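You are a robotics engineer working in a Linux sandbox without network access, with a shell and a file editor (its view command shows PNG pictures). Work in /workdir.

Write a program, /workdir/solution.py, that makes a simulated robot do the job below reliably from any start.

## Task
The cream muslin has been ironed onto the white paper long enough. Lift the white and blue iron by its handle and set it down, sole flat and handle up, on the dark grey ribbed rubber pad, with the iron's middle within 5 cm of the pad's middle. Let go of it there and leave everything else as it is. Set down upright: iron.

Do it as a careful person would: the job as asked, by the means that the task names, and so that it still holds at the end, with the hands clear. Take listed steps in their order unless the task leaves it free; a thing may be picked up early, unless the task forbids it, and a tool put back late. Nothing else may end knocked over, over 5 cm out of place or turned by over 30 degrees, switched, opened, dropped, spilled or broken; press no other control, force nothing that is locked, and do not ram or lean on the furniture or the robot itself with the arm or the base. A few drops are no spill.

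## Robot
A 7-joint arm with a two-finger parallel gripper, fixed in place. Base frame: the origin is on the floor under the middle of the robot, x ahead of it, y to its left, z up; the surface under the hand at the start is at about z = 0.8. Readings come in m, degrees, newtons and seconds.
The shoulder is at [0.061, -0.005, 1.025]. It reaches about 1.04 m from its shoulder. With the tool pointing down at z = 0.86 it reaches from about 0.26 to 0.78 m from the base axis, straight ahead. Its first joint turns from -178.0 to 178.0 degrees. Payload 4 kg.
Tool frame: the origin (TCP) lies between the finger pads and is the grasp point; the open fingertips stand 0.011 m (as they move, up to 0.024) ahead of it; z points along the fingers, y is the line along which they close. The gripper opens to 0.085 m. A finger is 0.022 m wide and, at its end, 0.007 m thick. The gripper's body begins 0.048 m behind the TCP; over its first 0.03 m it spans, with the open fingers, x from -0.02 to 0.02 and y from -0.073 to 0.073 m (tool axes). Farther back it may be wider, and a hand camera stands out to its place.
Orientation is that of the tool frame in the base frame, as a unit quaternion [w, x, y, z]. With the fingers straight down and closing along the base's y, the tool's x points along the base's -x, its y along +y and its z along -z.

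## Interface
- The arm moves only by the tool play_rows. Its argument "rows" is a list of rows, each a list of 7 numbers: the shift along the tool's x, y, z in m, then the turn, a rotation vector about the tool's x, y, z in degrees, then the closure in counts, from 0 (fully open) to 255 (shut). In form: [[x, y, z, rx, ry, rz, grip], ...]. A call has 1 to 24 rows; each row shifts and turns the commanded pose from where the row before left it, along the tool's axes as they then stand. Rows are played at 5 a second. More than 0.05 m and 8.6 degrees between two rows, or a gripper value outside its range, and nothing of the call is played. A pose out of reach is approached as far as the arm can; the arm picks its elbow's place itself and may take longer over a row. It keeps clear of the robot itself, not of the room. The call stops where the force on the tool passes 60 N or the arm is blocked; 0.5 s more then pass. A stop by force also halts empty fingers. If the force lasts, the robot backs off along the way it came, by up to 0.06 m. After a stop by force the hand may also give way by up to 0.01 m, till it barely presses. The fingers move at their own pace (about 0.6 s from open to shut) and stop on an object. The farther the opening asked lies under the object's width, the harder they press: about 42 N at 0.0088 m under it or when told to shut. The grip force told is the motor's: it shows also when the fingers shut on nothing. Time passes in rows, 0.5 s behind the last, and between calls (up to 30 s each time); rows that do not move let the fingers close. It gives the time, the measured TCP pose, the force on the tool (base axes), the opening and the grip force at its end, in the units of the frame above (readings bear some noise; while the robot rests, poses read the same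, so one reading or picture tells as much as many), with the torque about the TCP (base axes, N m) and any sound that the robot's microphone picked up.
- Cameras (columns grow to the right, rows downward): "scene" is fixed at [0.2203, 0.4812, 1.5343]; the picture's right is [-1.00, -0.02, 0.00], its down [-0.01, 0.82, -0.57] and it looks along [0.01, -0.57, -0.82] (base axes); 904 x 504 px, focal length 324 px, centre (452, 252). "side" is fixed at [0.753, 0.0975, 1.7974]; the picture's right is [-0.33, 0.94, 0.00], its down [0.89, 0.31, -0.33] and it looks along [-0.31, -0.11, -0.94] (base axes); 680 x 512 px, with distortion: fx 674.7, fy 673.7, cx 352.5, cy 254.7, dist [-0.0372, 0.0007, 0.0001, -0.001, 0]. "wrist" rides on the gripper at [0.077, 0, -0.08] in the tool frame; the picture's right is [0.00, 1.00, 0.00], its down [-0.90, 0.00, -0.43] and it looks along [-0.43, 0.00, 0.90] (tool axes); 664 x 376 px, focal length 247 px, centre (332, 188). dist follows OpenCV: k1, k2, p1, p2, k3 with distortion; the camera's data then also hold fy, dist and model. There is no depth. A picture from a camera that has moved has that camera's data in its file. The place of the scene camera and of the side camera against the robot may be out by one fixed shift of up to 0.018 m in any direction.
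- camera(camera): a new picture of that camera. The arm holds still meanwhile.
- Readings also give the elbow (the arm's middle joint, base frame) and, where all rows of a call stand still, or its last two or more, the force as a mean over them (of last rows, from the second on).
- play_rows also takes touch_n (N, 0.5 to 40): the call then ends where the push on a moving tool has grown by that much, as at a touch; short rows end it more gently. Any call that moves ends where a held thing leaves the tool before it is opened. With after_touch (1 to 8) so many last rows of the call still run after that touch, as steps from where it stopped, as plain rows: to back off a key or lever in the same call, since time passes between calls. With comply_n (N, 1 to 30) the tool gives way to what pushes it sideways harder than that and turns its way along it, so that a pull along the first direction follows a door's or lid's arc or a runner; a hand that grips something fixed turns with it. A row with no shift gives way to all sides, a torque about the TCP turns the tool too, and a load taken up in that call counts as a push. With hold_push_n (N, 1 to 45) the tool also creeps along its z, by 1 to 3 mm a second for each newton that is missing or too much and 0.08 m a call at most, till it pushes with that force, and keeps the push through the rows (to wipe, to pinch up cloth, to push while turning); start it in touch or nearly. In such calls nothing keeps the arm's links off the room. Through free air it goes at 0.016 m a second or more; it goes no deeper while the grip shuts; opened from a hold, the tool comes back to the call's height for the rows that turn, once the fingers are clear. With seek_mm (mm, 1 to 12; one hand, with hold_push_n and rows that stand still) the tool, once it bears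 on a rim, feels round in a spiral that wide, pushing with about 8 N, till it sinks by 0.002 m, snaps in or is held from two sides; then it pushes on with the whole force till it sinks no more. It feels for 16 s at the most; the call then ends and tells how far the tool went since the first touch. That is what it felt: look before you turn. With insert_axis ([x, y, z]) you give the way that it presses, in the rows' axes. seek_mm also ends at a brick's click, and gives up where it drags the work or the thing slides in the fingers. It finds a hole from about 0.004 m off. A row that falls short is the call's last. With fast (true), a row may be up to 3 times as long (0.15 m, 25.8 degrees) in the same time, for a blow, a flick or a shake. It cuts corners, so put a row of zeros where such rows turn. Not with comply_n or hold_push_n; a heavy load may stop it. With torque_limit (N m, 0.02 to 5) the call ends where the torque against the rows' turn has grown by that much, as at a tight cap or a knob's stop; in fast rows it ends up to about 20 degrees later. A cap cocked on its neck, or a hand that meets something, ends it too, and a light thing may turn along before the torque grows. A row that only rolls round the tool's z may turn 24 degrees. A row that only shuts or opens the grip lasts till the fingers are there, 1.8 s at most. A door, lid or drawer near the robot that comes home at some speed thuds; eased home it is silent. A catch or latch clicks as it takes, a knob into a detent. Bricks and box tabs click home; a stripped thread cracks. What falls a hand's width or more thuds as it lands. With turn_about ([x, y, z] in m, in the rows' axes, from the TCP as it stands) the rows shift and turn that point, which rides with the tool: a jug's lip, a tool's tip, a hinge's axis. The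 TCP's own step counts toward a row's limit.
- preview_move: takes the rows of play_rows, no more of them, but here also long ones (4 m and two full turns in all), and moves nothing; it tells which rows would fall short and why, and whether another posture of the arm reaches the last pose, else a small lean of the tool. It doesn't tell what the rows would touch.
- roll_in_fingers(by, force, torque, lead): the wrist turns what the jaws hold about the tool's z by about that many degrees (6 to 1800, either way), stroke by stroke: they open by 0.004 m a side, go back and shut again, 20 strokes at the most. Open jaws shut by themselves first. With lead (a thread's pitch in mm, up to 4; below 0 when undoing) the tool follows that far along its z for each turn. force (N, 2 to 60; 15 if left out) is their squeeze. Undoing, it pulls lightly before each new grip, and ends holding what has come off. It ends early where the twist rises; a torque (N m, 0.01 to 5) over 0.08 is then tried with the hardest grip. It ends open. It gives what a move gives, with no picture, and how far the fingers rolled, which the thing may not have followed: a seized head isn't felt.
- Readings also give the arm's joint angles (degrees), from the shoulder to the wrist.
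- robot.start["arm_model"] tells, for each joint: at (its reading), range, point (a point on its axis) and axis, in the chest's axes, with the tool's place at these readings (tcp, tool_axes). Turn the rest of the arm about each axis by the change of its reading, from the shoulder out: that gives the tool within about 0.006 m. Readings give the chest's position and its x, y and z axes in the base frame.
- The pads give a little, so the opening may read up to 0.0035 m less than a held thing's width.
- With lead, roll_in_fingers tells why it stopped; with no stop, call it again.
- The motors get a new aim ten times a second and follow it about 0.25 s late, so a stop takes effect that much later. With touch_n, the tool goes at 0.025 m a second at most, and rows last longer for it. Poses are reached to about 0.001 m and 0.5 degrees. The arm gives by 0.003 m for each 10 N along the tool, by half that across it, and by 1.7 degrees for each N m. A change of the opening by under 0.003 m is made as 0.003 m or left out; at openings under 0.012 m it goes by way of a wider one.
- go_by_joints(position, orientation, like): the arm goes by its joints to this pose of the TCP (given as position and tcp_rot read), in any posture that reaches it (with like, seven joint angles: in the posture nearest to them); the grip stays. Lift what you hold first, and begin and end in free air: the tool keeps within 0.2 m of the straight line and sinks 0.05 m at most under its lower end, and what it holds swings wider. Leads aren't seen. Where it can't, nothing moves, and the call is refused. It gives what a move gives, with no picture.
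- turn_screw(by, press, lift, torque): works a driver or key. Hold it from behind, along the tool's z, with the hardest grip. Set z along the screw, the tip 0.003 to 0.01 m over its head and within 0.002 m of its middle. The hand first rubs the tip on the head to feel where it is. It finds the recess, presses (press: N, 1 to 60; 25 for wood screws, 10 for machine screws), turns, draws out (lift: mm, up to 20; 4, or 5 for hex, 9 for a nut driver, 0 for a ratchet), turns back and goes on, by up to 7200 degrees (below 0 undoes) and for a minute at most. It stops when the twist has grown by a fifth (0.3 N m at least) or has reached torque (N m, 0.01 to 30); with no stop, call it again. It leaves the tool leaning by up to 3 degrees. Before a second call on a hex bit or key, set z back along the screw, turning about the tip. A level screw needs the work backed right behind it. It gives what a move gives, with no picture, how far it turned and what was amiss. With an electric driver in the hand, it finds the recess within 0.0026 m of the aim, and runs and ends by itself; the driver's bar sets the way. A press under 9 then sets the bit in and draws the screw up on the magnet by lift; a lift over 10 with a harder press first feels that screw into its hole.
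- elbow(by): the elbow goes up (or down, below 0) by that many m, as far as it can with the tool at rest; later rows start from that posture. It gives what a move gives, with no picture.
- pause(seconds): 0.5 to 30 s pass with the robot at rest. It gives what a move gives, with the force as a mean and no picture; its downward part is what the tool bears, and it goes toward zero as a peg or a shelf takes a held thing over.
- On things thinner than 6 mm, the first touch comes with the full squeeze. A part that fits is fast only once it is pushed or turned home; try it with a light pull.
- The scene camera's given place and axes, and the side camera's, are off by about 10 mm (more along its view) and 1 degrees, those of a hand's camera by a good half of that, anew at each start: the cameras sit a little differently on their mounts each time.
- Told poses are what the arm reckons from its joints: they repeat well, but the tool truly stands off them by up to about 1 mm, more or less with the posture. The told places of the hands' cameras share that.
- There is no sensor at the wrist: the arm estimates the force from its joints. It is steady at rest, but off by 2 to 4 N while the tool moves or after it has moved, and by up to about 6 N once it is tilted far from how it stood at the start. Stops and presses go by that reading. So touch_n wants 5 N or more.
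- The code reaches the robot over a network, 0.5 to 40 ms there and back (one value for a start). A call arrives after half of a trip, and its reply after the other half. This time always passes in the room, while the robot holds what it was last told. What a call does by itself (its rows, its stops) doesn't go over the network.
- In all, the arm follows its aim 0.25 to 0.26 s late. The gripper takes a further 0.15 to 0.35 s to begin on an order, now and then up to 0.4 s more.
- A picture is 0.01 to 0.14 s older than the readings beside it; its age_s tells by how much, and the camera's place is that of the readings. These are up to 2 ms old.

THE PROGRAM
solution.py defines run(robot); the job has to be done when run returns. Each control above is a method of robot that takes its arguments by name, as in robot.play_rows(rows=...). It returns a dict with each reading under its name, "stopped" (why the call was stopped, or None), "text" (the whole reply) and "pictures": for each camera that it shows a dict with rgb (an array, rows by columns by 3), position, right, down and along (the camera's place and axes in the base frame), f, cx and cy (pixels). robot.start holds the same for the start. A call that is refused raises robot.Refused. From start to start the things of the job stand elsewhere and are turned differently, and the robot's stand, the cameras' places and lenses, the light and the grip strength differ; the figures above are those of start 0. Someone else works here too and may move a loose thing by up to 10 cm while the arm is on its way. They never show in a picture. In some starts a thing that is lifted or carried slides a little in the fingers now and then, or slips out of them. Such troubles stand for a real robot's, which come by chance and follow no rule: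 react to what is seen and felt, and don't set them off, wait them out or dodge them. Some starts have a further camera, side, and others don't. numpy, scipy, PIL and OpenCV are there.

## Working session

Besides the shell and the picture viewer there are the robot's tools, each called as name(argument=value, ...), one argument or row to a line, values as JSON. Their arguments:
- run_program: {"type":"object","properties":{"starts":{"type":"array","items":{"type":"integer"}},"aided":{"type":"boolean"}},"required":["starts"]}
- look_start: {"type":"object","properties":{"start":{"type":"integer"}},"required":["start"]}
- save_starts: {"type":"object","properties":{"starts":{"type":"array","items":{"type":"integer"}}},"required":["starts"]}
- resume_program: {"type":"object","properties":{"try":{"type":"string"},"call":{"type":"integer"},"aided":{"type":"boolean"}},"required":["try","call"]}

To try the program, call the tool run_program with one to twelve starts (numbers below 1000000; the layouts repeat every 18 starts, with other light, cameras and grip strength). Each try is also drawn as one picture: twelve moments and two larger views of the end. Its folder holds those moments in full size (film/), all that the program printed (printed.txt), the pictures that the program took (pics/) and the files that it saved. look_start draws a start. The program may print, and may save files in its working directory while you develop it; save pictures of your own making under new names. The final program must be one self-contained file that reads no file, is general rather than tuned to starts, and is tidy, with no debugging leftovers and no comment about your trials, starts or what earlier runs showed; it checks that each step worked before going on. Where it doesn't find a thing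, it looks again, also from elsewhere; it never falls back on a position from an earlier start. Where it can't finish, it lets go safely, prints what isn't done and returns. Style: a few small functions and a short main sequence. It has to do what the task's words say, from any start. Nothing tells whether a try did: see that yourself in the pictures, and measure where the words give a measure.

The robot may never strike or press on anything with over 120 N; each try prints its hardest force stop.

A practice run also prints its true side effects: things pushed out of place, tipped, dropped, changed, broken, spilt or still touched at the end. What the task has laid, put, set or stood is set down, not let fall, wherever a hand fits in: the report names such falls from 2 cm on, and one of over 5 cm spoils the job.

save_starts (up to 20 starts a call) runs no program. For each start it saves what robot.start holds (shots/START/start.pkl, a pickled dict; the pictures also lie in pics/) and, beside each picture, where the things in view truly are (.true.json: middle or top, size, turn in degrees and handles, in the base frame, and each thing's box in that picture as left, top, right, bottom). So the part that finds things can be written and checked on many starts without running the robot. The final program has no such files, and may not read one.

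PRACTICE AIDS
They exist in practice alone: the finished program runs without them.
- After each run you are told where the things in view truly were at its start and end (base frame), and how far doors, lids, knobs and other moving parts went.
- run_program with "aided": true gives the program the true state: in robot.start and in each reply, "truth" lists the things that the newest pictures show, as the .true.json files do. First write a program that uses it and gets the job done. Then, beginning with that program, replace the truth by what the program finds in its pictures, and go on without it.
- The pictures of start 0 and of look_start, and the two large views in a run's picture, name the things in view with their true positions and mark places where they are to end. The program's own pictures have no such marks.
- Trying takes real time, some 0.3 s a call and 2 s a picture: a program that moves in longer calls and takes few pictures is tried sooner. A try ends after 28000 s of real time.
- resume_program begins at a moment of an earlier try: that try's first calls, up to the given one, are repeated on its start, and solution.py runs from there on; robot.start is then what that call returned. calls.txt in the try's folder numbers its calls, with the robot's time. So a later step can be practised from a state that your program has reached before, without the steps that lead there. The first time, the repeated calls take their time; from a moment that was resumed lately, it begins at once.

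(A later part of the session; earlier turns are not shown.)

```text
truly, at the start (base frame, m): iron middle [0.607, 0.162, 0.88], turned -103.0 degrees; silicone iron rest top [0.605, -0.275, 0.806], turned -90.0 degrees; silicone iron rest middle [0.605, -0.275, 0.803], turned 0.0 degrees; wooden clapper middle [0.575, -0.415, 0.821], turned 3.0 degrees; trigger middle [0.66, -0.507, 0.95], turned to -0.0 degrees (shut 0.0, open 17.0); filling cup middle [0.51, -0.535, 0.847], turned 90.0 degrees; spray button middle [0.593, 0.1, 0.943], slid to -0.0 (shut 0.0, open 0.005)
truly, at the end (base frame, m): iron middle [0.607, -0.276, 0.87], turned -1.0 degrees; silicone iron rest top [0.605, -0.275, 0.806], turned -90.0 degrees; grey power button middle [0.522, -0.273, 0.92], slid to -0.0 (shut 0.0, open 0.002); steam dial middle [0.651, -0.276, 0.935], turned to 0.0 degrees (shut 0.0, open 120.0); spray button middle [0.671, -0.276, 0.933], slid to -0.0 (shut 0.0, open 0.005); filler flap middle [0.683, -0.276, 0.903], turned to 0.0 degrees (shut 0.0, open 125.0); heat dial middle [0.592, -0.276, 0.874], turned to 0.0 degrees (shut 0.0, open 270.0); trigger middle [0.66, -0.507, 0.95], turned to -0.0 degrees (shut 0.0, open 17.0); silicone iron rest middle [0.605, -0.275, 0.803], turned 0.0 degrees; wooden clapper middle [0.575, -0.415, 0.821], turned 3.0 degrees; water sprayer middle [0.667, -0.526, 0.897], turned -70.0 degrees; filling cup middle [0.51, -0.535, 0.847], turned 90.0 degrees
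truly, parts that move: trigger turns from 0 (shut) to 17 (open) degrees: -0 at the start, -0 to -0 on the way, -0 at the end; spray button slides from 0 (shut) to 5 (open) mm: -0 at the start, -0 to -0 on the way, -0 at the end; steam dial turns from 0 (shut) to 120 (open) degrees: 0 at the start, 0 to 0 on the way, 0 at the end; filler flap turns from 0 (shut) to 125 (open) degrees: 0 at the start, 0 to 0 on the way, 0 at the end; heat dial turns from 0 (shut) to 270 (open) degrees: 0 at the start, 0 to 0 on the way, 0 at the end; grey power button slides from 0 (shut) to 2 (open) mm: -0 at the start, -0 to -0 on the way, -0 at the end; dial turns from 0 (shut) to 355 (open) degrees: 0 at the start, 0 to 0 on the way, 0 at the end
-10.7] [0.19, 0.16, -0.13] 0.03 33.0 None | iron [0.615, 0.053, 0.91] -51.0 1 [0.845, 0.976] inhand [-0.  0. -3.] pad [0.605, -0.275, 0.803] 0.0 []
carry 27.3 [0.601, -0.0507, 0.9554] 0.1 F [-0.4, 2.5, -11.1] [-0.06, 0.2, -0.21] 0.03 33.1 None | iron [0.616, -0.051, 0.909] 0.0 2 [0.84, 0.978] inhand [-0.  0. -3.] pad [0.605, -0.275, 0.803] 0.0 []
carry 29.1 [0.596, -0.1623, 0.9552] 0.2 F [0.1, 1.8, -11.1] [0.09, 0.42, -0.11] 0.03 33.3 None | iron [0.612, -0.163, 0.909] 0.0 3 [0.838, 0.98] inhand [ 0. -0. -3.] pad [0.605, -0.275, 0.803] 0.0 []
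carry 31.6 [0.5922, -0.2753, 0.9567] 0.0 F [-0.6, 1.5, -10.9] [0.04, 0.23, -0.04] 0.03 32.4 None | iron [0.608, -0.276, 0.91] 0.0 3 [0.839, 0.982] inhand [-0. -0. -3.] pad [0.605, -0.275, 0.803] 0.0 []
lower 34.8 [0.5936, -0.276, 0.9174] -0.5 F [-0.2, 0.9, -10.9] [0.21, 0.22, -0.12] 0.03 32.6 stopped in row 13: the force on the tool changed by as much as was asked; the commanded pose now lies on the row's line, as far along as the tool got | iron [0.607, -0.276, 0.871] -1.0 1 [0.806, 0.936] inhand [-1.  0. -4.] pad [0.605, -0.275, 0.803] 0.0 []
time: 34.8
position: [0.5936, -0.276, 0.9174]
tcp_rot: [0.001, 1.0, -0.004, -0.001]
force: [-0.2, 0.9, -10.9]
ft_torque: [0.21, 0.22, -0.12]
opening: 0.03
grasp_force: 32.6
joint angles: [-33.7, 46.5, -14.0, 61.2, 10.7, 73.5, 20.5]
elbow: [0.31, -0.174, 1.3161]
joints allow a turn about the tool's z of: [220.0, -170.0]
chest position: [0.0001, -0.0001, 1.0247]
chest axes: [[1.0, 0.0, -0.0002], [0.0, 1.0, 0.0001], [0.0002, -0.0001, 1.0]]
stopped in row 13: the force on the tool changed by as much as was asked; the commanded pose now lies on the row's line, as far along as the tool got
pause 35.8 [0.5923, -0.2758, 0.9174] -0.5 F [-0.1, 1.1, -11.1] [0.12, 0.16, -0.12] 0.03 33.1 None | iron [0.606, -0.276, 0.871] -1.0 1 [0.806, 0.936] inhand [-0.  0. -4.] pad [0.605, -0.275, 0.803] 0.0 []
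open 37.9 [0.592, -0.2757, 0.9172] -0.1 F [-0.9, -0.5, 1.1] [0.1, -0.06, 0.1] 0.0848 0.1 None | iron [0.607, -0.276, 0.87] -1.0 0 [0.807, 0.933] inhand [ 1.  0. -3.] pad [0.605, -0.275, 0.803] 0.0 []
up 39.4 [0.5918, -0.2747, 1.0561] -0.1 F [0.7, 0.3, -0.9] [0.08, 0.34, 0.15] 0.0848 0.0 None | iron [0.607, -0.276, 0.87] -1.0 0 [0.807, 0.933] inhand [  1.   1. 136.] pad [0.605, -0.275, 0.803] 0.0 []
end 40.9 [0.5624, -0.2757, 1.1359] 0.0 F [-0.7, -0.1, 0.5] [0.23, 0.06, 0.1] 0.0848 0.0 None | iron [0.607, -0.276, 0.87] -1.0 0 [0.807, 0.933] inhand [-44.  -1. 214.] pad [0.605, -0.275, 0.803] 0.0 []

start 9: the program ran to its end; ended at 41 s after 34 calls; force stops 0; side effects: none; picture: runs/004_start9/film.png
truly, at the start (base frame, m): iron middle [0.607, 0.112, 0.88], turned -103.0 degrees; silicone iron rest top [0.605, -0.325, 0.806], turned -90.0 degrees; spray button middle [0.593, 0.05, 0.943], slid to -0.0 (shut 0.0, open 0.005); steam dial middle [0.597, 0.069, 0.945], turned to 0.0 degrees (shut 0.0, open 120.0); filler flap middle [0.59, 0.038, 0.914], turned to 0.0 degrees (shut 0.0, open 125.0); heat dial middle [0.61, 0.126, 0.885], turned to 0.0 degrees (shut 0.0, open 270.0); grey power button middle [0.627, 0.194, 0.931], slid to -0.0 (shut 0.0, open 0.002); wool pressing mat middle [0.65, 0.103, 0.81], turned -90.0 degrees; cream muslin middle [0.663, 0.111, 0.817], its own corners [[0.554, 0.252, 0.817], [0.561, -0.031, 0.817], [0.77, -0.026, 0.817], [0.765, 0.25, 0.817]], 100% lying open; torn freezer paper middle [0.659, 0.132, 0.817], its own corners [[0.533, 0.279, 0.818], [0.528, -0.072, 0.818], [0.793, -0.041, 0.818], [0.779, 0.353, 0.818]], 100% lying open; towel middle [0.66, 0.108, 0.802], its own corners [[0.439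, 0.448, 0.802], [0.442, -0.23, 0.802], [0.881, -0.235, 0.802], [0.878, 0.447, 0.802]], 100% lying open
truly, at the end (base frame, m): iron middle [0.605, -0.325, 0.87], turned 0.0 degrees; silicone iron rest top [0.605, -0.325, 0.806], turned -90.0 degrees; steam dial middle [0.649, -0.325, 0.935], turned to 0.0 degrees (shut 0.0, open 120.0); grey power button middle [0.52, -0.323, 0.92], slid to -0.0 (shut 0.0, open 0.002); spray button middle [0.669, -0.325, 0.933], slid to -0.0 (shut 0.0, open 0.005); filler flap middle [0.681, -0.325, 0.903], turned to 0.0 degrees (shut 0.0, open 125.0); heat dial middle [0.59, -0.325, 0.874], turned to 0.0 degrees (shut 0.0, open 270.0); trigger middle [0.66, -0.557, 0.95], turned to -0.0 degrees (shut 0.0, open 17.0); silicone iron rest middle [0.605, -0.325, 0.803], turned 0.0 degrees; wooden clapper middle [0.575, -0.465, 0.821], turned 3.0 degrees; water sprayer middle [0.667, -0.576, 0.897], turned -70.0 degrees; filling cup middle [0.51, -0.585, 0.847], turned 90.0 degrees
truly, parts that move: spray button slides from 0 (shut) to 5 (open) mm: -0 at the start, -0 to -0 on the way, -0 at the end; steam dial turns from 0 (shut) to 120 (open) degrees: 0 at the start, 0 to 0 on the way, 0 at the end; filler flap turns from 0 (shut) to 125 (open) degrees: 0 at the start, 0 to 0 on the way, 0 at the end; heat dial turns from 0 (shut) to 270 (open) degrees: 0 at the start, 0 to 0 on the way, 0 at the end; grey power button slides from 0 (shut) to 2 (open) mm: -0 at the start, -0 to -0 on the way, -0 at the end; dial turns from 0 (shut) to 355 (open) degrees: 0 at the start, 0 to 0 on the way, 0 at the end; trigger turns from 0 (shut) to 17 (open) degrees: -0 at the start, -0 to -0 on the way, -0 at the end
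 [0.7, 0.1, -10.2] [0.01, 0.15, -0.09] 0.03 42.2 None | iron [0.614, 0.002, 0.911] -52.0 0 [0.846, 0.975] inhand [-0.  1. -4.] pad [0.605, -0.325, 0.803] 0.0 []
carry 27.1 [0.6024, -0.1001, 0.9565] 0.1 F [0.5, 3.8, -11.2] [-0.33, 0.29, -0.18] 0.03 41.5 None | iron [0.615, -0.1, 0.91] 0.0 1 [0.845, 0.974] inhand [-1.  1. -4.] pad [0.605, -0.325, 0.803] 0.0 []
carry 28.8 [0.5966, -0.2123, 0.9561] 0.3 F [2.2, 1.6, -12.5] [-0.09, 0.48, -0.14] 0.03 41.8 None | iron [0.61, -0.212, 0.909] 0.0 1 [0.845, 0.974] inhand [-1. -0. -3.] pad [0.605, -0.325, 0.803] 0.0 []
carry 31.3 [0.592, -0.3256, 0.9578] 0.0 F [-0.5, 1.6, -11.3] [-0.29, -0.05, 0.01] 0.03 41.6 None | iron [0.605, -0.325, 0.911] 0.0 1 [0.846, 0.976] inhand [-1.  0. -3.] pad [0.605, -0.325, 0.803] 0.0 []
lower 34.5 [0.5926, -0.3251, 0.9166] -0.1 F [2.4, 0.9, -7.7] [-0.41, 0.25, 0.1] 0.03 41.2 stopped in row 13: the force on the tool changed by as much as was asked; the commanded pose now lies on the row's line, as far along as the tool got | iron [0.605, -0.325, 0.87] 0.0 0 [0.807, 0.933] inhand [-1. -0. -3.] pad [0.605, -0.325, 0.803] 0.0 []
time: 34.5
position: [0.5926, -0.3251, 0.9166]
tcp_rot: [0.003, 1.0, -0.001, 0.001]
force: [2.4, 0.9, -7.7]
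ft_torque: [-0.41, 0.25, 0.1]
opening: 0.03
grasp_force: 41.2
joint angles: [-37.4, 50.0, -14.8, 54.4, 11.8, 76.6, 24.9]
elbow: [0.3119, -0.1989, 1.2972]
joints allow a turn about the tool's z of: [220.0, -170.0]
chest position: [0.0001, -0.0, 1.0249]
chest axes: [[1.0, 0.0, -0.0002], [0.0, 1.0, 0.0001], [0.0002, -0.0001, 1.0]]
stopped in row 13: the force on the tool changed by as much as was asked; the commanded pose now lies on the row's line, as far along as the tool got
pause 35.5 [0.5922, -0.3254, 0.9171] -0.1 F [2.1, 2.4, -8.1] [-0.2, 0.25, 0.16] 0.03 42.0 None | iron [0.605, -0.325, 0.87] 0.0 0 [0.807, 0.934] inhand [-1.  1. -3.] pad [0.605, -0.325, 0.803] 0.0 []
open 37.8 [0.5916, -0.3252, 0.9154] -0.3 F [1.5, 1.4, 0.6] [-0.35, 0.39, 0.08] 0.0853 0.0 None | iron [0.605, -0.325, 0.87] 0.0 0 [0.807, 0.933] inhand [-1. -0. -5.] pad [0.605, -0.325, 0.803] 0.0 []
up 39.3 [0.592, -0.3256, 1.056] 0.1 F [0.4, 1.1, -0.1] [-0.18, 0.17, 0.01] 0.0853 0.0 None | iron [0.605, -0.325, 0.87] 0.0 0 [0.807, 0.933] inhand [ -1.  -1. 136.] pad [0.605, -0.325, 0.803] 0.0 []
end 40.7 [0.5618, -0.3253, 1.1357] 0.0 F [0.6, 1.8, -0.9] [-0.41, 0.13, 0.02] 0.0853 0.1 None | iron [0.605, -0.325, 0.87] 0.0 0 [0.807, 0.933] inhand [-47.  -1. 213.] pad [0.605, -0.325, 0.803] 0.0 []

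start 10: the program ran to its end; ended at 39 s after 34 calls; force stops 0; side effects: none; picture: runs/004_start10/film.png
truly, at the start (base frame, m): iron middle [0.607, 0.162, 0.88], turned -103.0 degrees; silicone iron rest top [0.605, -0.275, 0.806], turned -90.0 degrees; steam dial middle [0.597, 0.119, 0.945], turned to 0.0 degrees (shut 0.0, open 120.0); spray button middle [0.593, 0.1, 0.943], slid to -0.0 (shut 0.0, open 0.005); grey power button middle [0.627, 0.244, 0.931], slid to -0.0 (shut 0.0, open 0.002); filler flap middle [0.59, 0.088, 0.914], turned to 0.0 degrees (shut 0.0, open 125.0); heat dial middle [0.61, 0.176, 0.885], turned to 0.0 degrees (shut 0.0, open 270.0)
truly, at the end (base frame, m): iron middle [0.611, -0.265, 0.87], turned -1.0 degrees; silicone iron rest top [0.605, -0.275, 0.806], turned -90.0 degrees; grey power button middle [0.527, -0.261, 0.92], slid to -0.0 (shut 0.0, open 0.002); steam dial middle [0.656, -0.266, 0.935], turned to 0.0 degrees (shut 0.0, open 120.0); spray button middle [0.675, -0.266, 0.933], slid to -0.0 (shut 0.0, open 0.005); heat dial middle [0.597, -0.264, 0.874], turned to 0.0 degrees (shut 0.0, open 270.0); filler flap middle [0.687, -0.266, 0.903], turned to 0.0 degrees (shut 0.0, open 125.0); trigger middle [0.66, -0.507, 0.95], turned to -0.0 degrees (shut 0.0, open 17.0); silicone iron rest middle [0.605, -0.275, 0.803], turned 0.0 degrees; wooden clapper middle [0.575, -0.415, 0.821], turned 3.0 degrees; water sprayer middle [0.667, -0.526, 0.897], turned -70.0 degrees; filling cup middle [0.51, -0.535, 0.847], turned 90.0 degrees
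truly, parts that move: steam dial turns from 0 (shut) to 120 (open) degrees: 0 at the start, 0 to 0 on the way, 0 at the end; spray button slides from 0 (shut) to 5 (open) mm: -0 at the start, -0 to -0 on the way, -0 at the end; grey power button slides from 0 (shut) to 2 (open) mm: -0 at the start, -0 to -0 on the way, -0 at the end; filler flap turns from 0 (shut) to 125 (open) degrees: 0 at the start, 0 to 0 on the way, 0 at the end; heat dial turns from 0 (shut) to 270 (open) degrees: 0 at the start, 0 to 0 on the way, 0 at the end; dial turns from 0 (shut) to 355 (open) degrees: 0 at the start, 0 to 0 on the way, 0 at the end; trigger turns from 0 (shut) to 17 (open) degrees: -0 at the start, -0 to -0 on the way, -0 at the end
39, -0.08, 0.0] 0.03 20.6 None | iron [0.616, 0.051, 0.911] -51.0 3 [0.841, 0.981] inhand [-1.  0. -3.] pad [0.605, -0.275, 0.803] 0.0 []
carry 25.6 [0.6006, -0.0496, 0.9559] -0.2 F [0.9, 0.4, -12.5] [0.1, 0.07, -0.04] 0.03 20.5 None | iron [0.617, -0.049, 0.909] -1.0 4 [0.837, 0.982] inhand [-1. -1. -2.] pad [0.605, -0.275, 0.803] 0.0 []
carry 27.5 [0.5966, -0.1626, 0.9553] 0.0 F [0.5, 1.5, -12.1] [-0.12, 0.17, -0.03] 0.0296 20.9 None | iron [0.613, -0.158, 0.906] -1.0 6 [0.83, 0.982] inhand [-1. -1.  0.] pad [0.605, -0.275, 0.803] 0.0 []
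carry 30.0 [0.5918, -0.2748, 0.9552] 0.1 F [0.6, -0.7, -12.6] [0.3, 0.05, -0.29] 0.0296 21.0 None | iron [0.608, -0.271, 0.906] -1.0 6 [0.83, 0.982] inhand [0. 0. 0.] pad [0.605, -0.275, 0.803] 0.0 []
lower 32.7 [0.596, -0.2721, 0.924] 0.2 F [0.5, -1.0, -11.4] [0.21, 0.03, -0.07] 0.0296 20.7 stopped in row 11: the force on the tool changed by as much as was asked; the commanded pose now lies on the row's line, as far along as the tool got | iron [0.61, -0.269, 0.874] -1.0 4 [0.806, 0.942] inhand [ 0. -0. -0.] pad [0.605, -0.275, 0.803] 0.0 []
time: 32.7
position: [0.596, -0.2721, 0.924]
tcp_rot: [0.002, 1.0, 0.002, 0.003]
force: [0.5, -1.0, -11.4]
ft_torque: [0.21, 0.03, -0.07]
opening: 0.0296
grasp_force: 20.7
joint angles: [-30.7, 45.4, -8.1, 61.2, 6.1, 73.4, 23.5]
elbow: [0.314, -0.157, 1.3212]
joints allow a turn about the tool's z of: [230.0, -170.0]
chest position: [0.0004, -0.0002, 1.0249]
chest axes: [[1.0, 0.0, -0.0002], [0.0, 1.0, 0.0001], [0.0002, -0.0001, 1.0]]
stopped in row 11: the force on the tool changed by as much as was asked; the commanded pose now lies on the row's line, as far along as the tool got
pause 33.7 [0.5958, -0.2721, 0.9241] 0.2 F [0.2, -1.0, -11.7] [0.23, 0.0, -0.07] 0.0296 20.9 None | iron [0.61, -0.269, 0.874] -1.0 4 [0.806, 0.943] inhand [ 0. -0.  0.] pad [0.605, -0.275, 0.803] 0.0 []
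open 35.7 [0.5959, -0.2725, 0.9244] 0.5 F [0.4, -1.4, -0.7] [-0.01, -0.05, 0.19] 0.0847 0.1 None | iron [0.611, -0.265, 0.87] -1.0 0 [0.807, 0.933] inhand [ 2. -9.  4.] pad [0.605, -0.275, 0.803] 0.0 []
up 37.2 [0.5917, -0.2748, 1.0555] -0.0 F [-0.2, 0.2, -2.7] [-0.04, -0.13, 0.01] 0.0847 0.1 None | iron [0.611, -0.265, 0.87] -1.0 0 [0.807, 0.933] inhand [  7. -11. 135.] pad [0.605, -0.275, 0.803] 0.0 []
end 38.7 [0.5617, -0.2752, 1.136] 0.0 F [-0.5, -0.8, -1.5] [0.13, -0.25, 0.21] 0.0851 0.1 None | iron [0.611, -0.265, 0.87] -1.0 0 [0.807, 0.933] inhand [-40. -12. 215.] pad [0.605, -0.275, 0.803] 0.0 []

start 14: the program ran to its end; ended at 38 s after 34 calls; force stops 0; side effects: none; picture: runs/004_start14/film.png
truly, at the start (base frame, m): iron middle [0.607, 0.162, 0.88], turned -102.0 degrees; silicone iron rest top [0.605, -0.275, 0.806], turned -90.0 degrees; spray button middle [0.593, 0.1, 0.943], slid to -0.0 (shut 0.0, open 0.005); steam dial middle [0.597, 0.119, 0.945], turned to 0.0 degrees (shut 0.0, open 120.0); filler flap middle [0.59, 0.088, 0.914], turned to 0.0 degrees (shut 0.0, open 125.0); heat dial middle [0.61, 0.176, 0.885], turned to 0.0 degrees (shut 0.0, open 270.0); grey power button middle [0.627, 0.244, 0.931], slid to -0.0 (shut 0.0, open 0.002); wool pressing mat middle [0.65, 0.154, 0.81], turned -90.0 degrees; cream muslin middle [0.663, 0.161, 0.817], its own corners [[0.554, 0.302, 0.817], [0.561, 0.019, 0.817], [0.77, 0.024, 0.817], [0.765, 0.3, 0.817]], 100% lying open
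truly, at the end (base frame, m): iron middle [0.609, -0.265, 0.87], turned -1.0 degrees; silicone iron rest top [0.605, -0.275, 0.806], turned -90.0 degrees; grey power button middle [0.524, -0.262, 0.92], slid to -0.0 (shut 0.0, open 0.002); steam dial middle [0.653, -0.266, 0.935], turned to 0.0 degrees (shut 0.0, open 120.0); spray button middle [0.673, -0.266, 0.933], slid to -0.0 (shut 0.0, open 0.005); filler flap middle [0.685, -0.266, 0.903], turned to 0.0 degrees (shut 0.0, open 125.0); heat dial middle [0.594, -0.265, 0.874], turned to 0.0 degrees (shut 0.0, open 270.0); trigger middle [0.66, -0.507, 0.95], turned to -0.0 degrees (shut 0.0, open 17.0); silicone iron rest middle [0.605, -0.275, 0.803], turned 0.0 degrees; wooden clapper middle [0.575, -0.415, 0.821], turned 3.0 degrees; water sprayer middle [0.667, -0.526, 0.897], turned -70.0 degrees; filling cup middle [0.51, -0.535, 0.847], turned 90.0 degrees
truly, parts that move: spray button slides from 0 (shut) to 5 (open) mm: -0 at the start, -0 to -0 on the way, -0 at the end; steam dial turns from 0 (shut) to 120 (open) degrees: 0 at the start, 0 to 0 on the way, 0 at the end; filler flap turns from 0 (shut) to 125 (open) degrees: 0 at the start, 0 to 0 on the way, 0 at the end; heat dial turns from 0 (shut) to 270 (open) degrees: 0 at the start, 0 to 0 on the way, 0 at the end; grey power button slides from 0 (shut) to 2 (open) mm: -0 at the start, -0 to -0 on the way, -0 at the end; dial turns from 0 (shut) to 355 (open) degrees: 0 at the start, 0 to 0 on the way, 0 at the end; trigger turns from 0 (shut) to 17 (open) degrees: -0 at the start, -0 to -0 on the way, -0 at the end
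9, -10.6] [0.36, 0.39, 0.24] 0.0296 42.5 None | iron [0.617, 0.053, 0.903] -51.0 2 [0.838, 0.969] inhand [2. 0. 3.] pad [0.605, -0.275, 0.803] 0.0 []
carry 26.0 [0.6004, -0.051, 0.9562] -0.2 F [2.0, 2.1, -10.8] [-0.2, 0.32, 0.01] 0.0296 42.5 None | iron [0.616, -0.048, 0.899] -1.0 4 [0.829, 0.97] inhand [ 4. -0.  6.] pad [0.605, -0.275, 0.803] 0.0 []
carry 27.8 [0.5971, -0.1616, 0.9547] -0.0 F [1.6, 0.3, -11.5] [0.2, 0.32, 0.12] 0.0296 42.7 None | iron [0.615, -0.157, 0.892] 0.0 6 [0.819, 0.965] inhand [ 6. -1. 13.] pad [0.605, -0.275, 0.803] 0.0 []
carry 30.2 [0.5928, -0.2757, 0.9573] 0.1 F [0.9, 0.2, -12.4] [0.46, 0.15, 0.01] 0.0296 43.0 None | iron [0.61, -0.271, 0.894] 0.0 6 [0.821, 0.967] inhand [ 5. -1. 13.] pad [0.605, -0.275, 0.803] 0.0 []
lower 32.2 [0.5918, -0.2759, 0.9389] 0.1 F [1.7, 1.4, -8.5] [-0.08, 0.46, 0.07] 0.0296 43.1 stopped in row 7: the force on the tool changed by as much as was asked; the commanded pose now lies on the row's line, as far along as the tool got | iron [0.61, -0.271, 0.876] 0.0 5 [0.803, 0.948] inhand [ 6.  0. 13.] pad [0.605, -0.275, 0.803] 0.0 []
time: 32.2
position: [0.5918, -0.2759, 0.9389]
tcp_rot: [0.001, 1.0, 0.001, 0.001]
force: [1.7, 1.4, -8.5]
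ft_torque: [-0.08, 0.46, 0.07]
opening: 0.0296
grasp_force: 43.1
joint angles: [-32.1, 44.8, -10.1, 59.8, 7.4, 75.8, 23.2]
elbow: [0.3081, -0.162, 1.3241]
joints allow a turn about the tool's z of: [220.0, -170.0]
chest position: [0.0001, 0.0, 1.0247]
chest axes: [[1.0, 0.0, -0.0002], [0.0, 1.0, 0.0001], [0.0002, -0.0001, 1.0]]
stopped in row 7: the force on the tool changed by as much as was asked; the commanded pose now lies on the row's line, as far along as the tool got
pause 33.2 [0.5917, -0.2759, 0.9388] 0.1 F [1.5, 1.4, -8.6] [-0.11, 0.45, 0.07] 0.0296 42.4 None | iron [0.61, -0.271, 0.876] 0.0 5 [0.803, 0.948] inhand [ 6.  0. 13.] pad [0.605, -0.275, 0.803] 0.0 []
open 35.3 [0.5926, -0.276, 0.9372] 0.3 F [0.7, -0.6, -0.7] [0.27, 0.17, 0.21] 0.0853 0.0 None | iron [0.609, -0.265, 0.87] -1.0 0 [0.807, 0.933] inhand [  3. -11.  17.] pad [0.605, -0.275, 0.803] 0.0 []
up 36.6 [0.592, -0.2748, 1.0563] -0.2 F [0.6, -1.1, -2.3] [0.23, 0.16, 0.23] 0.0853 0.0 None | iron [0.609, -0.265, 0.87] -1.0 0 [0.807, 0.933] inhand [  3. -10. 136.] pad [0.605, -0.275, 0.803] 0.0 []
end 38.0 [0.5617, -0.2755, 1.1352] -0.1 F [2.7, -1.4, -1.5] [0.4, 0.38, 0.12] 0.0853 0.1 None | iron [0.609, -0.265, 0.87] -1.0 0 [0.807, 0.933] inhand [-42. -10. 214.] pad [0.605, -0.275, 0.803] 0.0 []

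start 16: the program ran to its end; ended at 41 s after 34 calls; force stops 0; side effects: none; picture: runs/004_start16/film.png
truly, at the start (base frame, m): iron middle [0.607, 0.162, 0.88], turned -103.0 degrees; silicone iron rest top [0.605, -0.275, 0.806], turned -90.0 degrees; spray button middle [0.593, 0.1, 0.943], slid to -0.0 (shut 0.0, open 0.005); steam dial middle [0.597, 0.119, 0.945], turned to 0.0 degrees (shut 0.0, open 120.0); filler flap middle [0.59, 0.088, 0.914], turned to 0.0 degrees (shut 0.0, open 125.0); grey power button middle [0.627, 0.244, 0.931], slid to -0.0 (shut 0.0, open 0.002); heat dial middle [0.61, 0.176, 0.885], turned to 0.0 degrees (shut 0.0, open 270.0); wool pressing mat middle [0.65, 0.153, 0.81], turned -90.0 degrees; cream muslin middle [0.663, 0.161, 0.817], its own corners [[0.554, 0.302, 0.817], [0.561, 0.019, 0.817], [0.77, 0.024, 0.817], [0.765, 0.3, 0.817]], 100% lying open; torn freezer paper middle [0.659, 0.182, 0.817], its own corners [[0.533, 0.329, 0.818], [0.528, -0.022, 0.818], [0.793, 0.009, 0.818], [0.779, 0.403, 0.818]], 100% lying open
truly, at the end (base frame, m): iron middle [0.61, -0.273, 0.87], turned -1.0 degrees; silicone iron rest top [0.605, -0.275, 0.806], turned -90.0 degrees; grey power button middle [0.526, -0.271, 0.92], slid to -0.0 (shut 0.0, open 0.002); steam dial middle [0.655, -0.274, 0.935], turned to 0.0 degrees (shut 0.0, open 120.0); spray button middle [0.674, -0.274, 0.933], slid to -0.0 (shut 0.0, open 0.005); heat dial middle [0.596, -0.273, 0.874], turned to 0.0 degrees (shut 0.0, open 270.0); filler flap middle [0.686, -0.274, 0.903], turned to 0.0 degrees (shut 0.0, open 125.0); trigger middle [0.66, -0.507, 0.95], turned to -0.0 degrees (shut 0.0, open 17.0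); silicone iron rest middle [0.605, -0.275, 0.803], turned 0.0 degrees; wooden clapper middle [0.575, -0.415, 0.821], turned 3.0 degrees; water sprayer middle [0.667, -0.526, 0.897], turned -70.0 degrees; filling cup middle [0.51, -0.535, 0.847], turned 90.0 degrees
truly, parts that move: spray button slides from 0 (shut) to 5 (open) mm: -0 at the start, -0 to -0 on the way, -0 at the end; steam dial turns from 0 (shut) to 120 (open) degrees: 0 at the start, 0 to 0 on the way, 0 at the end; filler flap turns from 0 (shut) to 125 (open) degrees: 0 at the start, 0 to 0 on the way, 0 at the end; grey power button slides from 0 (shut) to 2 (open) mm: -0 at the start, -0 to -0 on the way, -0 at the end; heat dial turns from 0 (shut) to 270 (open) degrees: 0 at the start, 0 to 0 on the way, 0 at the end; dial turns from 0 (shut) to 355 (open) degrees: 0 at the start, 0 to 0 on the way, 0 at the end; trigger turns from 0 (shut) to 17 (open) degrees: -0 at the start, -0 to -0 on the way, -0 at the end
0.07, 0.03, -0.19] 0.0296 20.5 None | iron [0.615, 0.052, 0.913] -51.0 2 [0.846, 0.98] inhand [-1.  0. -3.] pad [0.605, -0.275, 0.803] 0.0 []
carry 27.9 [0.5997, -0.0496, 0.9561] -0.3 F [0.4, -0.6, -11.1] [0.34, -0.04, -0.18] 0.0296 20.8 None | iron [0.617, -0.049, 0.911] -1.0 3 [0.84, 0.982] inhand [ 0. -1. -4.] pad [0.605, -0.275, 0.803] 0.0 []
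carry 29.7 [0.5982, -0.1627, 0.9555] 0.2 F [0.3, 0.1, -11.1] [0.12, 0.22, -0.26] 0.0296 20.4 None | iron [0.615, -0.161, 0.91] 0.0 3 [0.838, 0.982] inhand [-0. -1. -3.] pad [0.605, -0.275, 0.803] 0.0 []
carry 31.5 [0.5913, -0.2751, 0.956] -0.1 F [0.9, 0.1, -12.1] [0.22, 0.22, -0.14] 0.0296 20.9 None | iron [0.608, -0.274, 0.91] -1.0 3 [0.838, 0.982] inhand [ 1. -0. -3.] pad [0.605, -0.275, 0.803] 0.0 []
lower 34.7 [0.5944, -0.2745, 0.9175] 0.1 F [1.1, -0.3, -11.9] [0.16, 0.21, 0.01] 0.0296 20.9 stopped in row 13: the force on the tool changed by as much as was asked; the commanded pose now lies on the row's line, as far along as the tool got | iron [0.609, -0.274, 0.872] 0.0 1 [0.806, 0.937] inhand [ 1. -0. -3.] pad [0.605, -0.275, 0.803] 0.0 []
time: 34.7
position: [0.5944, -0.2745, 0.9175]
tcp_rot: [0.003, 1.0, 0.001, 0.003]
force: [1.1, -0.3, -11.9]
ft_torque: [0.16, 0.21, 0.01]
opening: 0.0296
grasp_force: 20.9
joint angles: [-30.8, 45.6, -7.8, 62.0, 6.1, 72.3, 23.6]
elbow: [0.315, -0.1582, 1.3202]
joints allow a turn about the tool's z of: [230.0, -170.0]
chest position: [0.0002, -0.0, 1.0248]
chest axes: [[1.0, 0.0, -0.0002], [0.0, 1.0, 0.0001], [0.0002, -0.0001, 1.0]]
stopped in row 13: the force on the tool changed by as much as was asked; the commanded pose now lies on the row's line, as far along as the tool got
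pause 35.7 [0.5945, -0.2745, 0.9177] 0.1 F [1.0, -0.4, -12.1] [0.16, 0.19, 0.01] 0.0296 20.6 None | iron [0.609, -0.274, 0.872] 0.0 1 [0.806, 0.937] inhand [ 1. -0. -3.] pad [0.605, -0.275, 0.803] 0.0 []
open 37.8 [0.5956, -0.274, 0.9172] 0.2 F [0.6, -1.8, 0.8] [0.25, -0.05, 0.11] 0.0852 0.1 None | iron [0.61, -0.273, 0.87] -1.0 0 [0.807, 0.933] inhand [ 1. -1. -3.] pad [0.605, -0.275, 0.803] 0.0 []
up 39.5 [0.5914, -0.2745, 1.056] -0.1 F [1.5, -1.4, -1.3] [0.24, 0.18, 0.0] 0.0852 0.1 None | iron [0.61, -0.273, 0.87] -1.0 0 [0.807, 0.933] inhand [  6.  -2. 136.] pad [0.605, -0.275, 0.803] 0.0 []
end 40.9 [0.562, -0.2753, 1.1358] 0.0 F [-0.1, -2.1, -0.1] [0.37, -0.14, -0.02] 0.0852 0.0 None | iron [0.61, -0.273, 0.87] -1.0 0 [0.807, 0.933] inhand [-41.  -3. 215.] pad [0.605, -0.275, 0.803] 0.0 []
```

```bash
cd /workdir; cat > dev.py <<'E'
import pickle, numpy as np, cv2, glob
from scipy.spatial.transform import Rotation as Rot
def load(run, s): return pickle.load(open(f'runs/{run}_start{s}/explore.pkl','rb'))
def sheet(ims, cols, path, scale=1.0):
    ims=[cv2.resize(i,None,fx=scale,fy=scale,interpolation=cv2.INTER_AREA if scale<1 else cv2.INTER_CUBIC) for i in ims]
    h,w=ims[0].shape[:2]; ims=[cv2.resize(i,(w,h)) for i in ims]
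    while len(ims)%cols: ims.append(np.zeros_like(ims[0]))
    cv2.imwrite(path,np.vstack([np.hstack(ims[i:i+cols]) for i in range(0,len(ims),cols)])[...,::-1])
STARTS=[1,2,3,4,5,6,7,8,9,10,14,16]
E
python3 - <<'E'
from dev import *
for s in STARTS:
    L=load('004',s)
    e=L[0]; r=e['r']; p=e['pic']; R=Rot.from_quat(r['tcp_rot'],scalar_first=True).as_matrix()
    out=[]
    for e in L:
        if e['cam']!='wrist' or e['tag'] not in('shut','lift','carry1','carry2','carry3','carry4'): continue
        T=e['truth']; d=np.array(T['steam dial']['centre'])-np.array(T['grey power button']['centre'])
        out.append('%d/%.0f'%(T['iron']['tilt'],np.degrees(np.arctan2(d[2],np.hypot(d[0],d[1])))-6.4))
    print(s,np.round(R.T@(p['position']-r['position']),4),np.round(R.T@p['along'],3),[e['truth']['iron']['centre'][:2] for e in L if e['tag'] in('over','down')],'tilt/pitch',out, L[-3]['r']['grasp_force'])
L=load('004',14)
sheet([e['pic']['rgb'] for e in L if e['cam']=='wrist'][:12],3,'tmp/a.png',0.9)
E
```

```text
1 [ 0.0779  0.     -0.0799] [-0.431 -0.     0.902] [[0.607, 0.112], [0.607, 0.112]] tilt/pitch ['0/-0', '1/-0', '0/-0', '1/0', '1/1', '1/1'] 40.5
2 [ 0.0775 -0.0012 -0.0807] [-0.431 -0.002  0.902] [[0.607, 0.162], [0.607, 0.162]] tilt/pitch ['0/-0', '2/2', '3/3', '4/4', '4/4', '5/4'] 21.5
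3 [ 0.0767  0.0009 -0.0805] [-0.43   0.     0.903] [[0.607, 0.212], [0.607, 0.212]] tilt/pitch ['0/-0', '1/1', '2/3', '2/2', '3/2', '3/3'] 31.2
4 [ 0.0776 -0.0012 -0.0802] [-0.429  0.001  0.903] [[0.607, 0.112], [0.607, 0.112]] tilt/pitch ['0/-0', '0/0', '2/2', '6/2', '6/3', '6/3'] 27.6
5 [ 0.0765 -0.0008 -0.0808] [-0.431 -0.002  0.903] [[0.607, 0.162], [0.607, 0.162]] tilt/pitch ['0/-0', '0/-0', '2/2', '3/3', '5/2', '4/2'] 26.9
6 [ 0.0786 -0.0008 -0.0799] [-0.432  0.003  0.902] [[0.607, 0.212], [0.607, 0.212]] tilt/pitch ['0/-0', '0/-0', '1/1', '3/2', '3/3', '3/3'] 33.2
7 [ 0.0761  0.0008 -0.0809] [-0.43  -0.001  0.903] [[0.607, 0.112], [0.607, 0.112]] tilt/pitch ['0/-0', '0/0', '0/1', '1/1', '1/1', '1/1'] 34.9
8 [ 0.0786 -0.001  -0.0803] [-0.431 -0.     0.902] [[0.607, 0.162], [0.607, 0.162]] tilt/pitch ['0/-0', '0/0', '1/1', '2/2', '3/3', '3/3'] 32.4
9 [ 0.0773  0.0015 -0.0806] [-0.429 -0.001  0.903] [[0.607, 0.112], [0.607, 0.112]] tilt/pitch ['0/-0', '0/0', '0/0', '1/0', '1/1', '1/1'] 41.6
10 [ 0.0767  0.0008 -0.0803] [-0.43  -0.002  0.903] [[0.607, 0.162], [0.607, 0.162]] tilt/pitch ['0/-0', '1/1', '3/3', '4/3', '6/3', '6/3'] 21.0
14 [ 0.0728  0.0013 -0.0686] [-0.431  0.001  0.902] [[0.607, 0.162], [0.607, 0.162]] tilt/pitch ['0/-0', '2/-0', '2/0', '4/-2', '6/-2', '6/-2'] 43.0
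16 [ 0.0767  0.0018 -0.0807] [-0.431  0.001  0.902] [[0.607, 0.162], [0.607, 0.162]] tilt/pitch ['0/-0', '0/0', '2/2', '3/3', '3/3', '3/3'] 20.9
```

View /workdir/tmp/a.png

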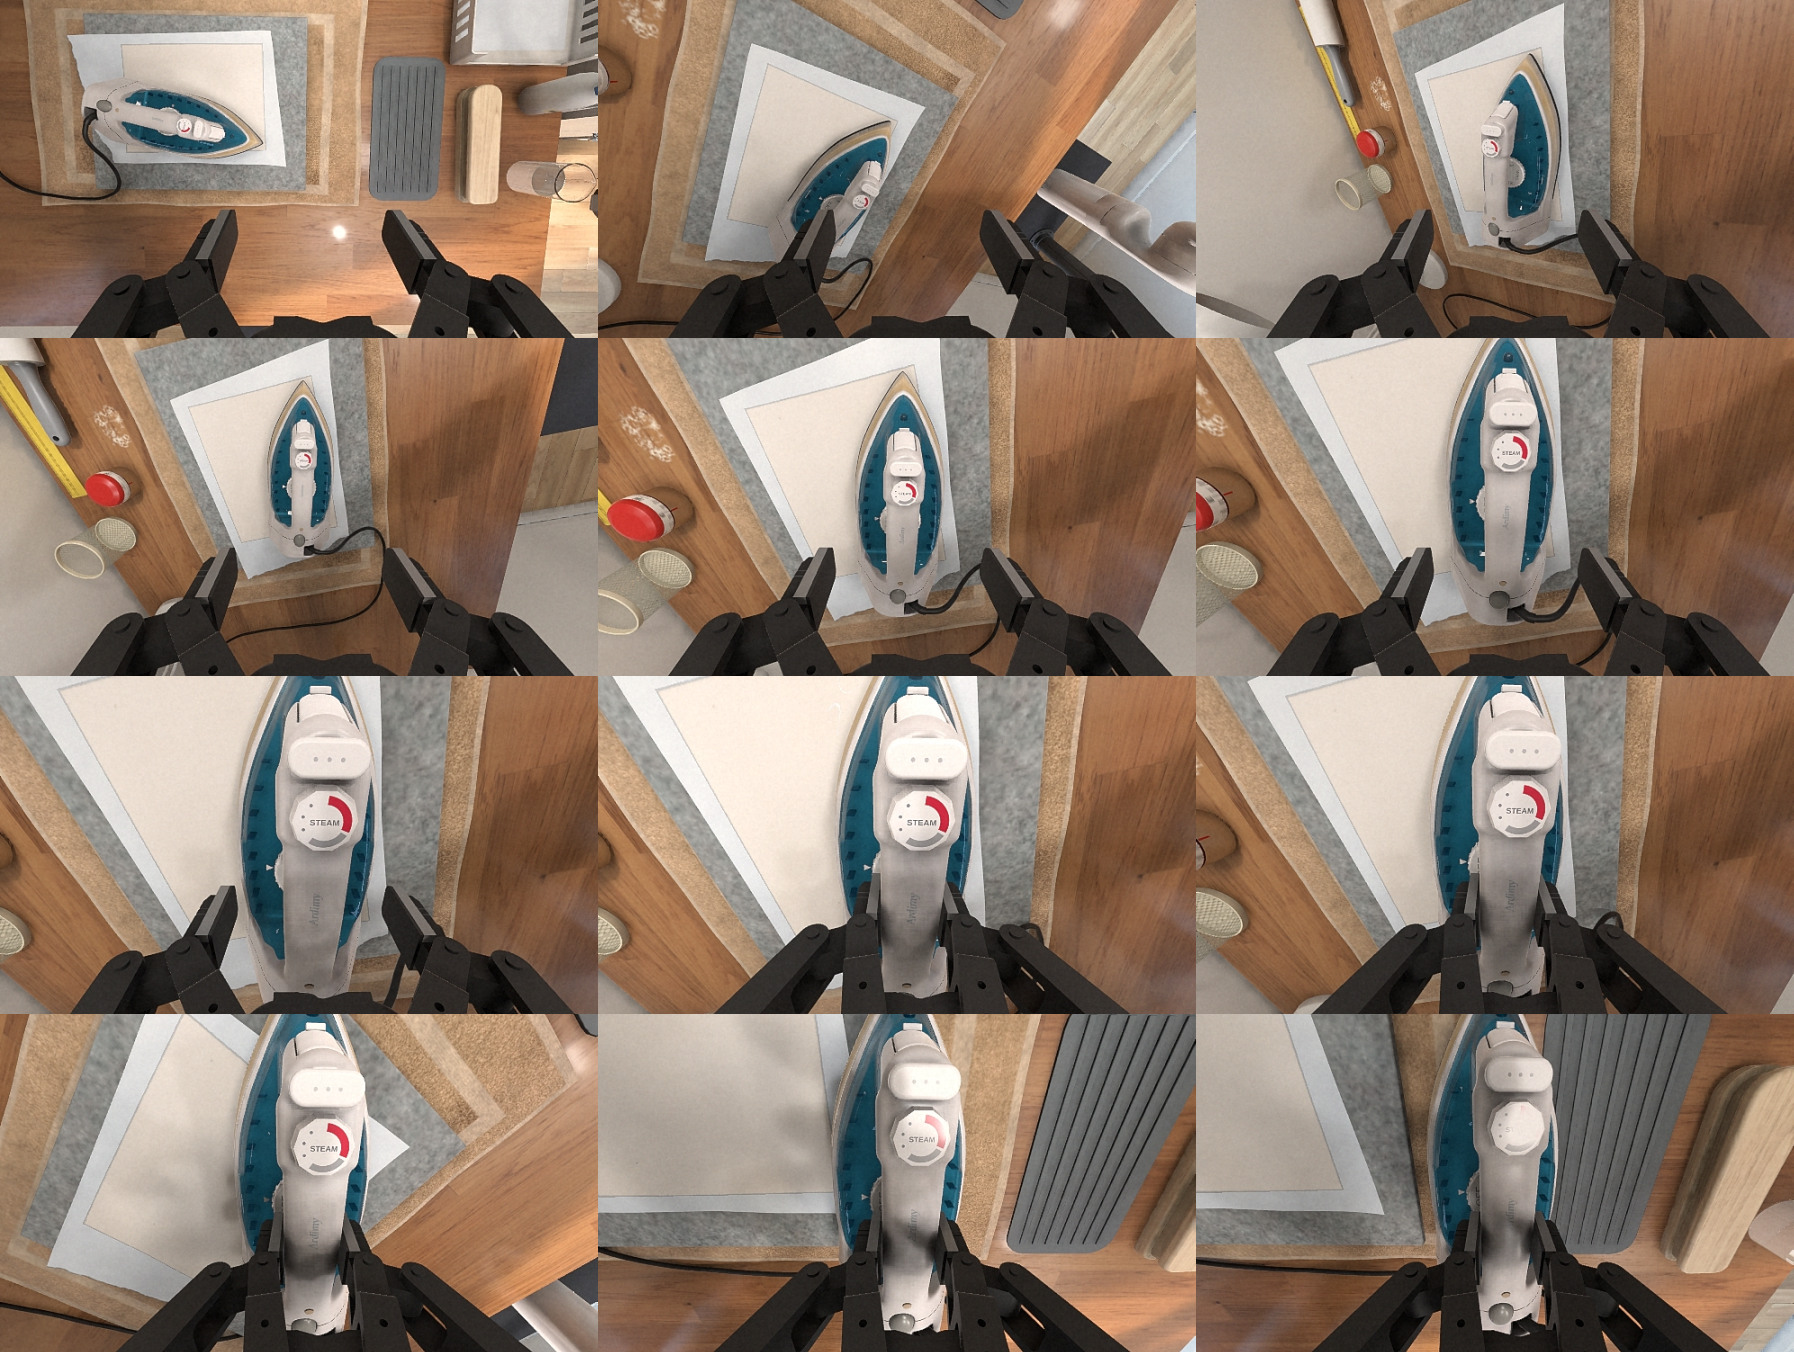

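```bash
cd /workdir; python3 - <<'E'
from dev import *
ims=[]
for s in [1,2,3,4,5,6,7,8,9,10,14,16]:
    L=load('004',s)
    for tag in ['v3','v5']:
        e=[e for e in L if e['tag']==tag][0]
        rgb=e['pic']['rgb']; f=cv2.GaussianBlur(rgb.astype(np.float32),(0,0),0.8)
        r,g,b=f[...,0],f[...,1],f[...,2]
        t=(np.minimum(g,b)-r)/(r+g+b+30)
        im=cv2.resize(rgb,None,fx=1.4,fy=1.4,interpolation=cv2.INTER_CUBIC); t=cv2.resize(t,None,fx=1.4,fy=1.4)
        for th,col in((0.08,(255,0,0)),(0.14,(255,255,0))):
            cs,_=cv2.findContours((t>th).astype(np.uint8),cv2.RETR_LIST,cv2.CHAIN_APPROX_NONE)
            cv2.drawContours(im,cs,-1,col,1)
        ims.append(im[30:430,350:580].copy())
sheet(ims,8,'tmp/a.png')
E
```

```text
(no output)
```

View /workdir/tmp/a.png

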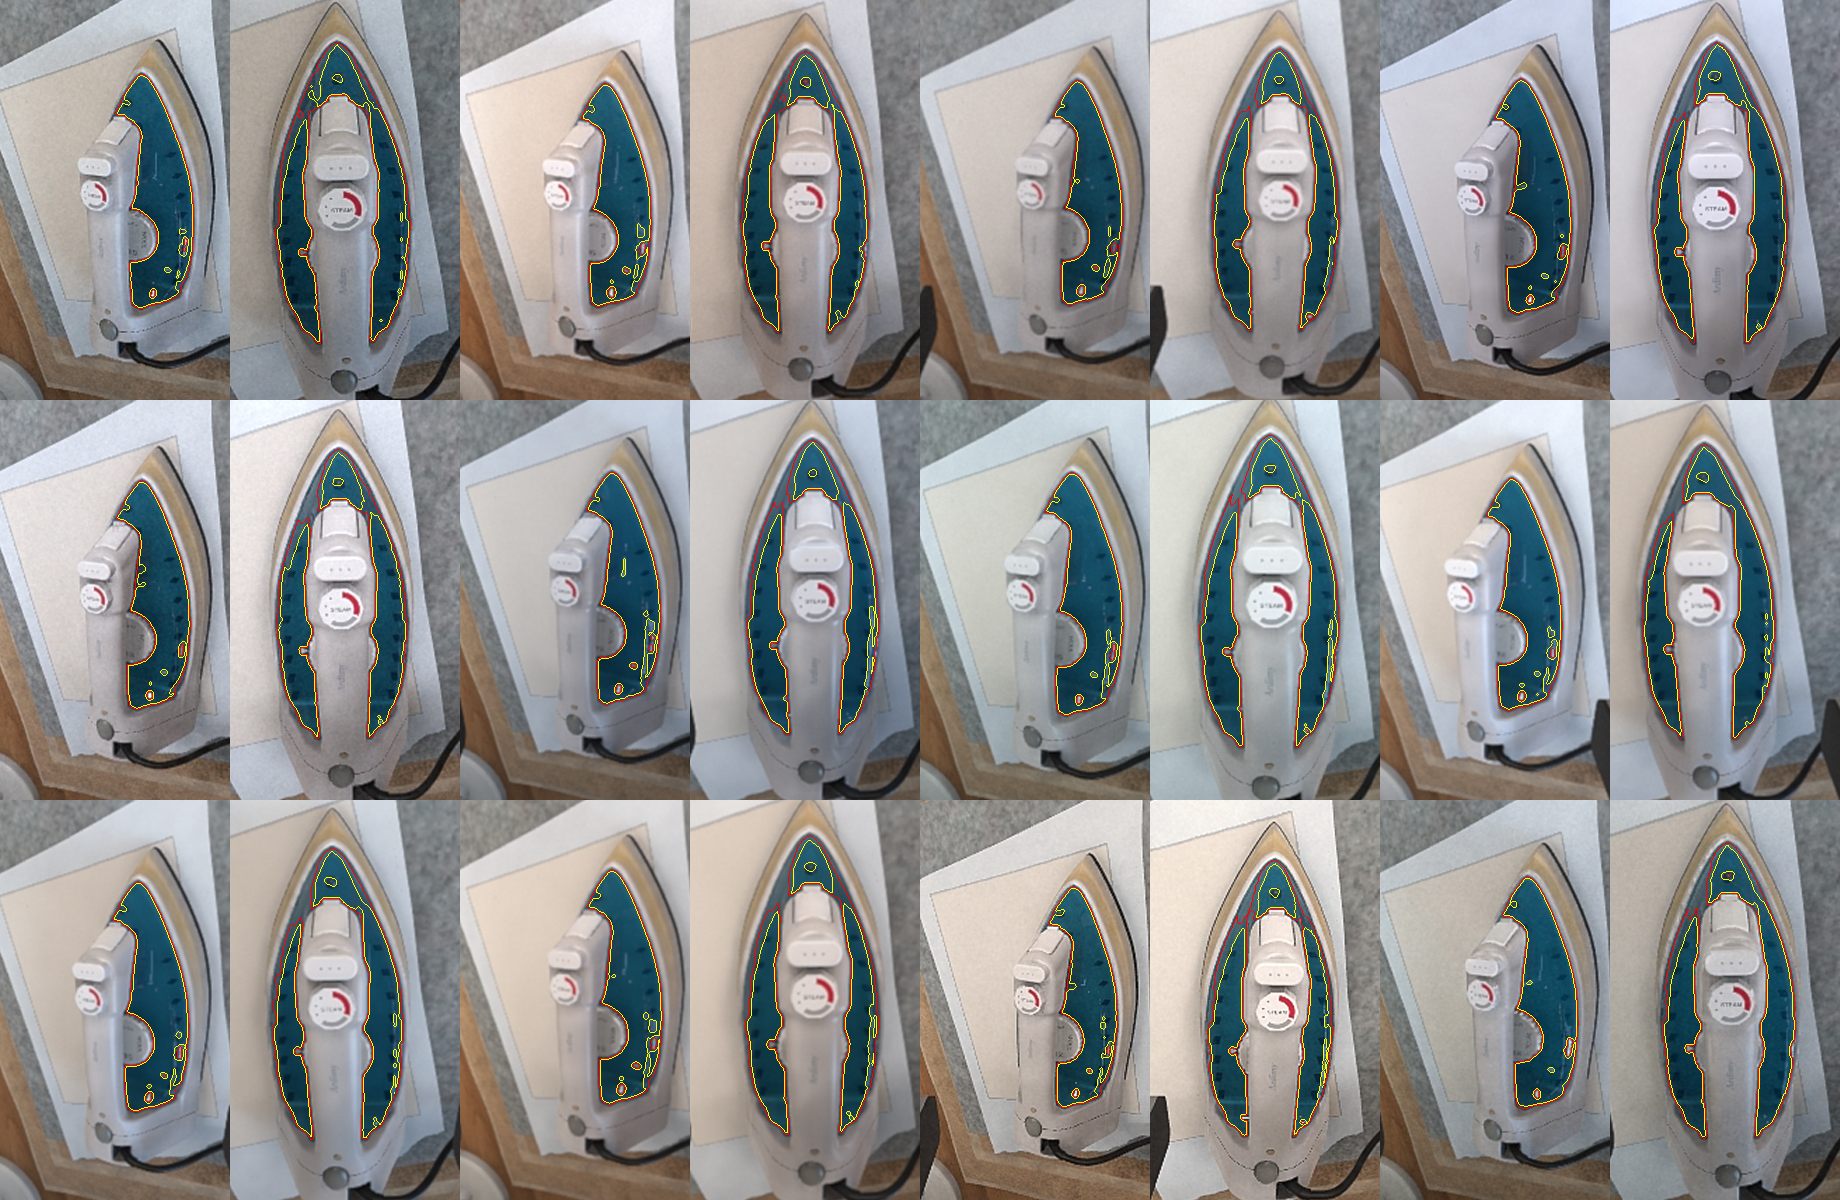

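```bash
cd /workdir; python3 - <<'E'
from dev import *
ims=[]
for s in STARTS:
    L=load('004',s)
    e=L[0]; p=e['pic']; r=e['r']; R=Rot.from_quat(r['tcp_rot'],scalar_first=True).as_matrix()
    rgb=p['rgb']
    k=3; x0,y0=210,195
    im=cv2.resize(rgb[y0:y0+95,x0:x0+250],None,fx=k,fy=k,interpolation=cv2.INTER_CUBIC)
    im=(255*(im/255.)**0.7).astype(np.uint8)
    for sx in(-1,1):
        for sy in(-1,1):
            P=np.array(r['position'])+R@np.array([sx*0.011,sy*0.0426,0.011])-p['position']
            u=p['cx']+p['f']*(P@p['right'])/(P@p['along']); v=p['cy']+p['f']*(P@p['down'])/(P@p['along'])
            cv2.circle(im,(int((u-x0)*k),int((v-y0)*k)),3,(0,255,0),-1)
    cv2.putText(im,str(s),(350,25),0,0.8,(0,0,255),2)
    ims.append(im)
sheet(ims,3,'tmp/a.png',0.8)
E
```

```text
(no output)
```

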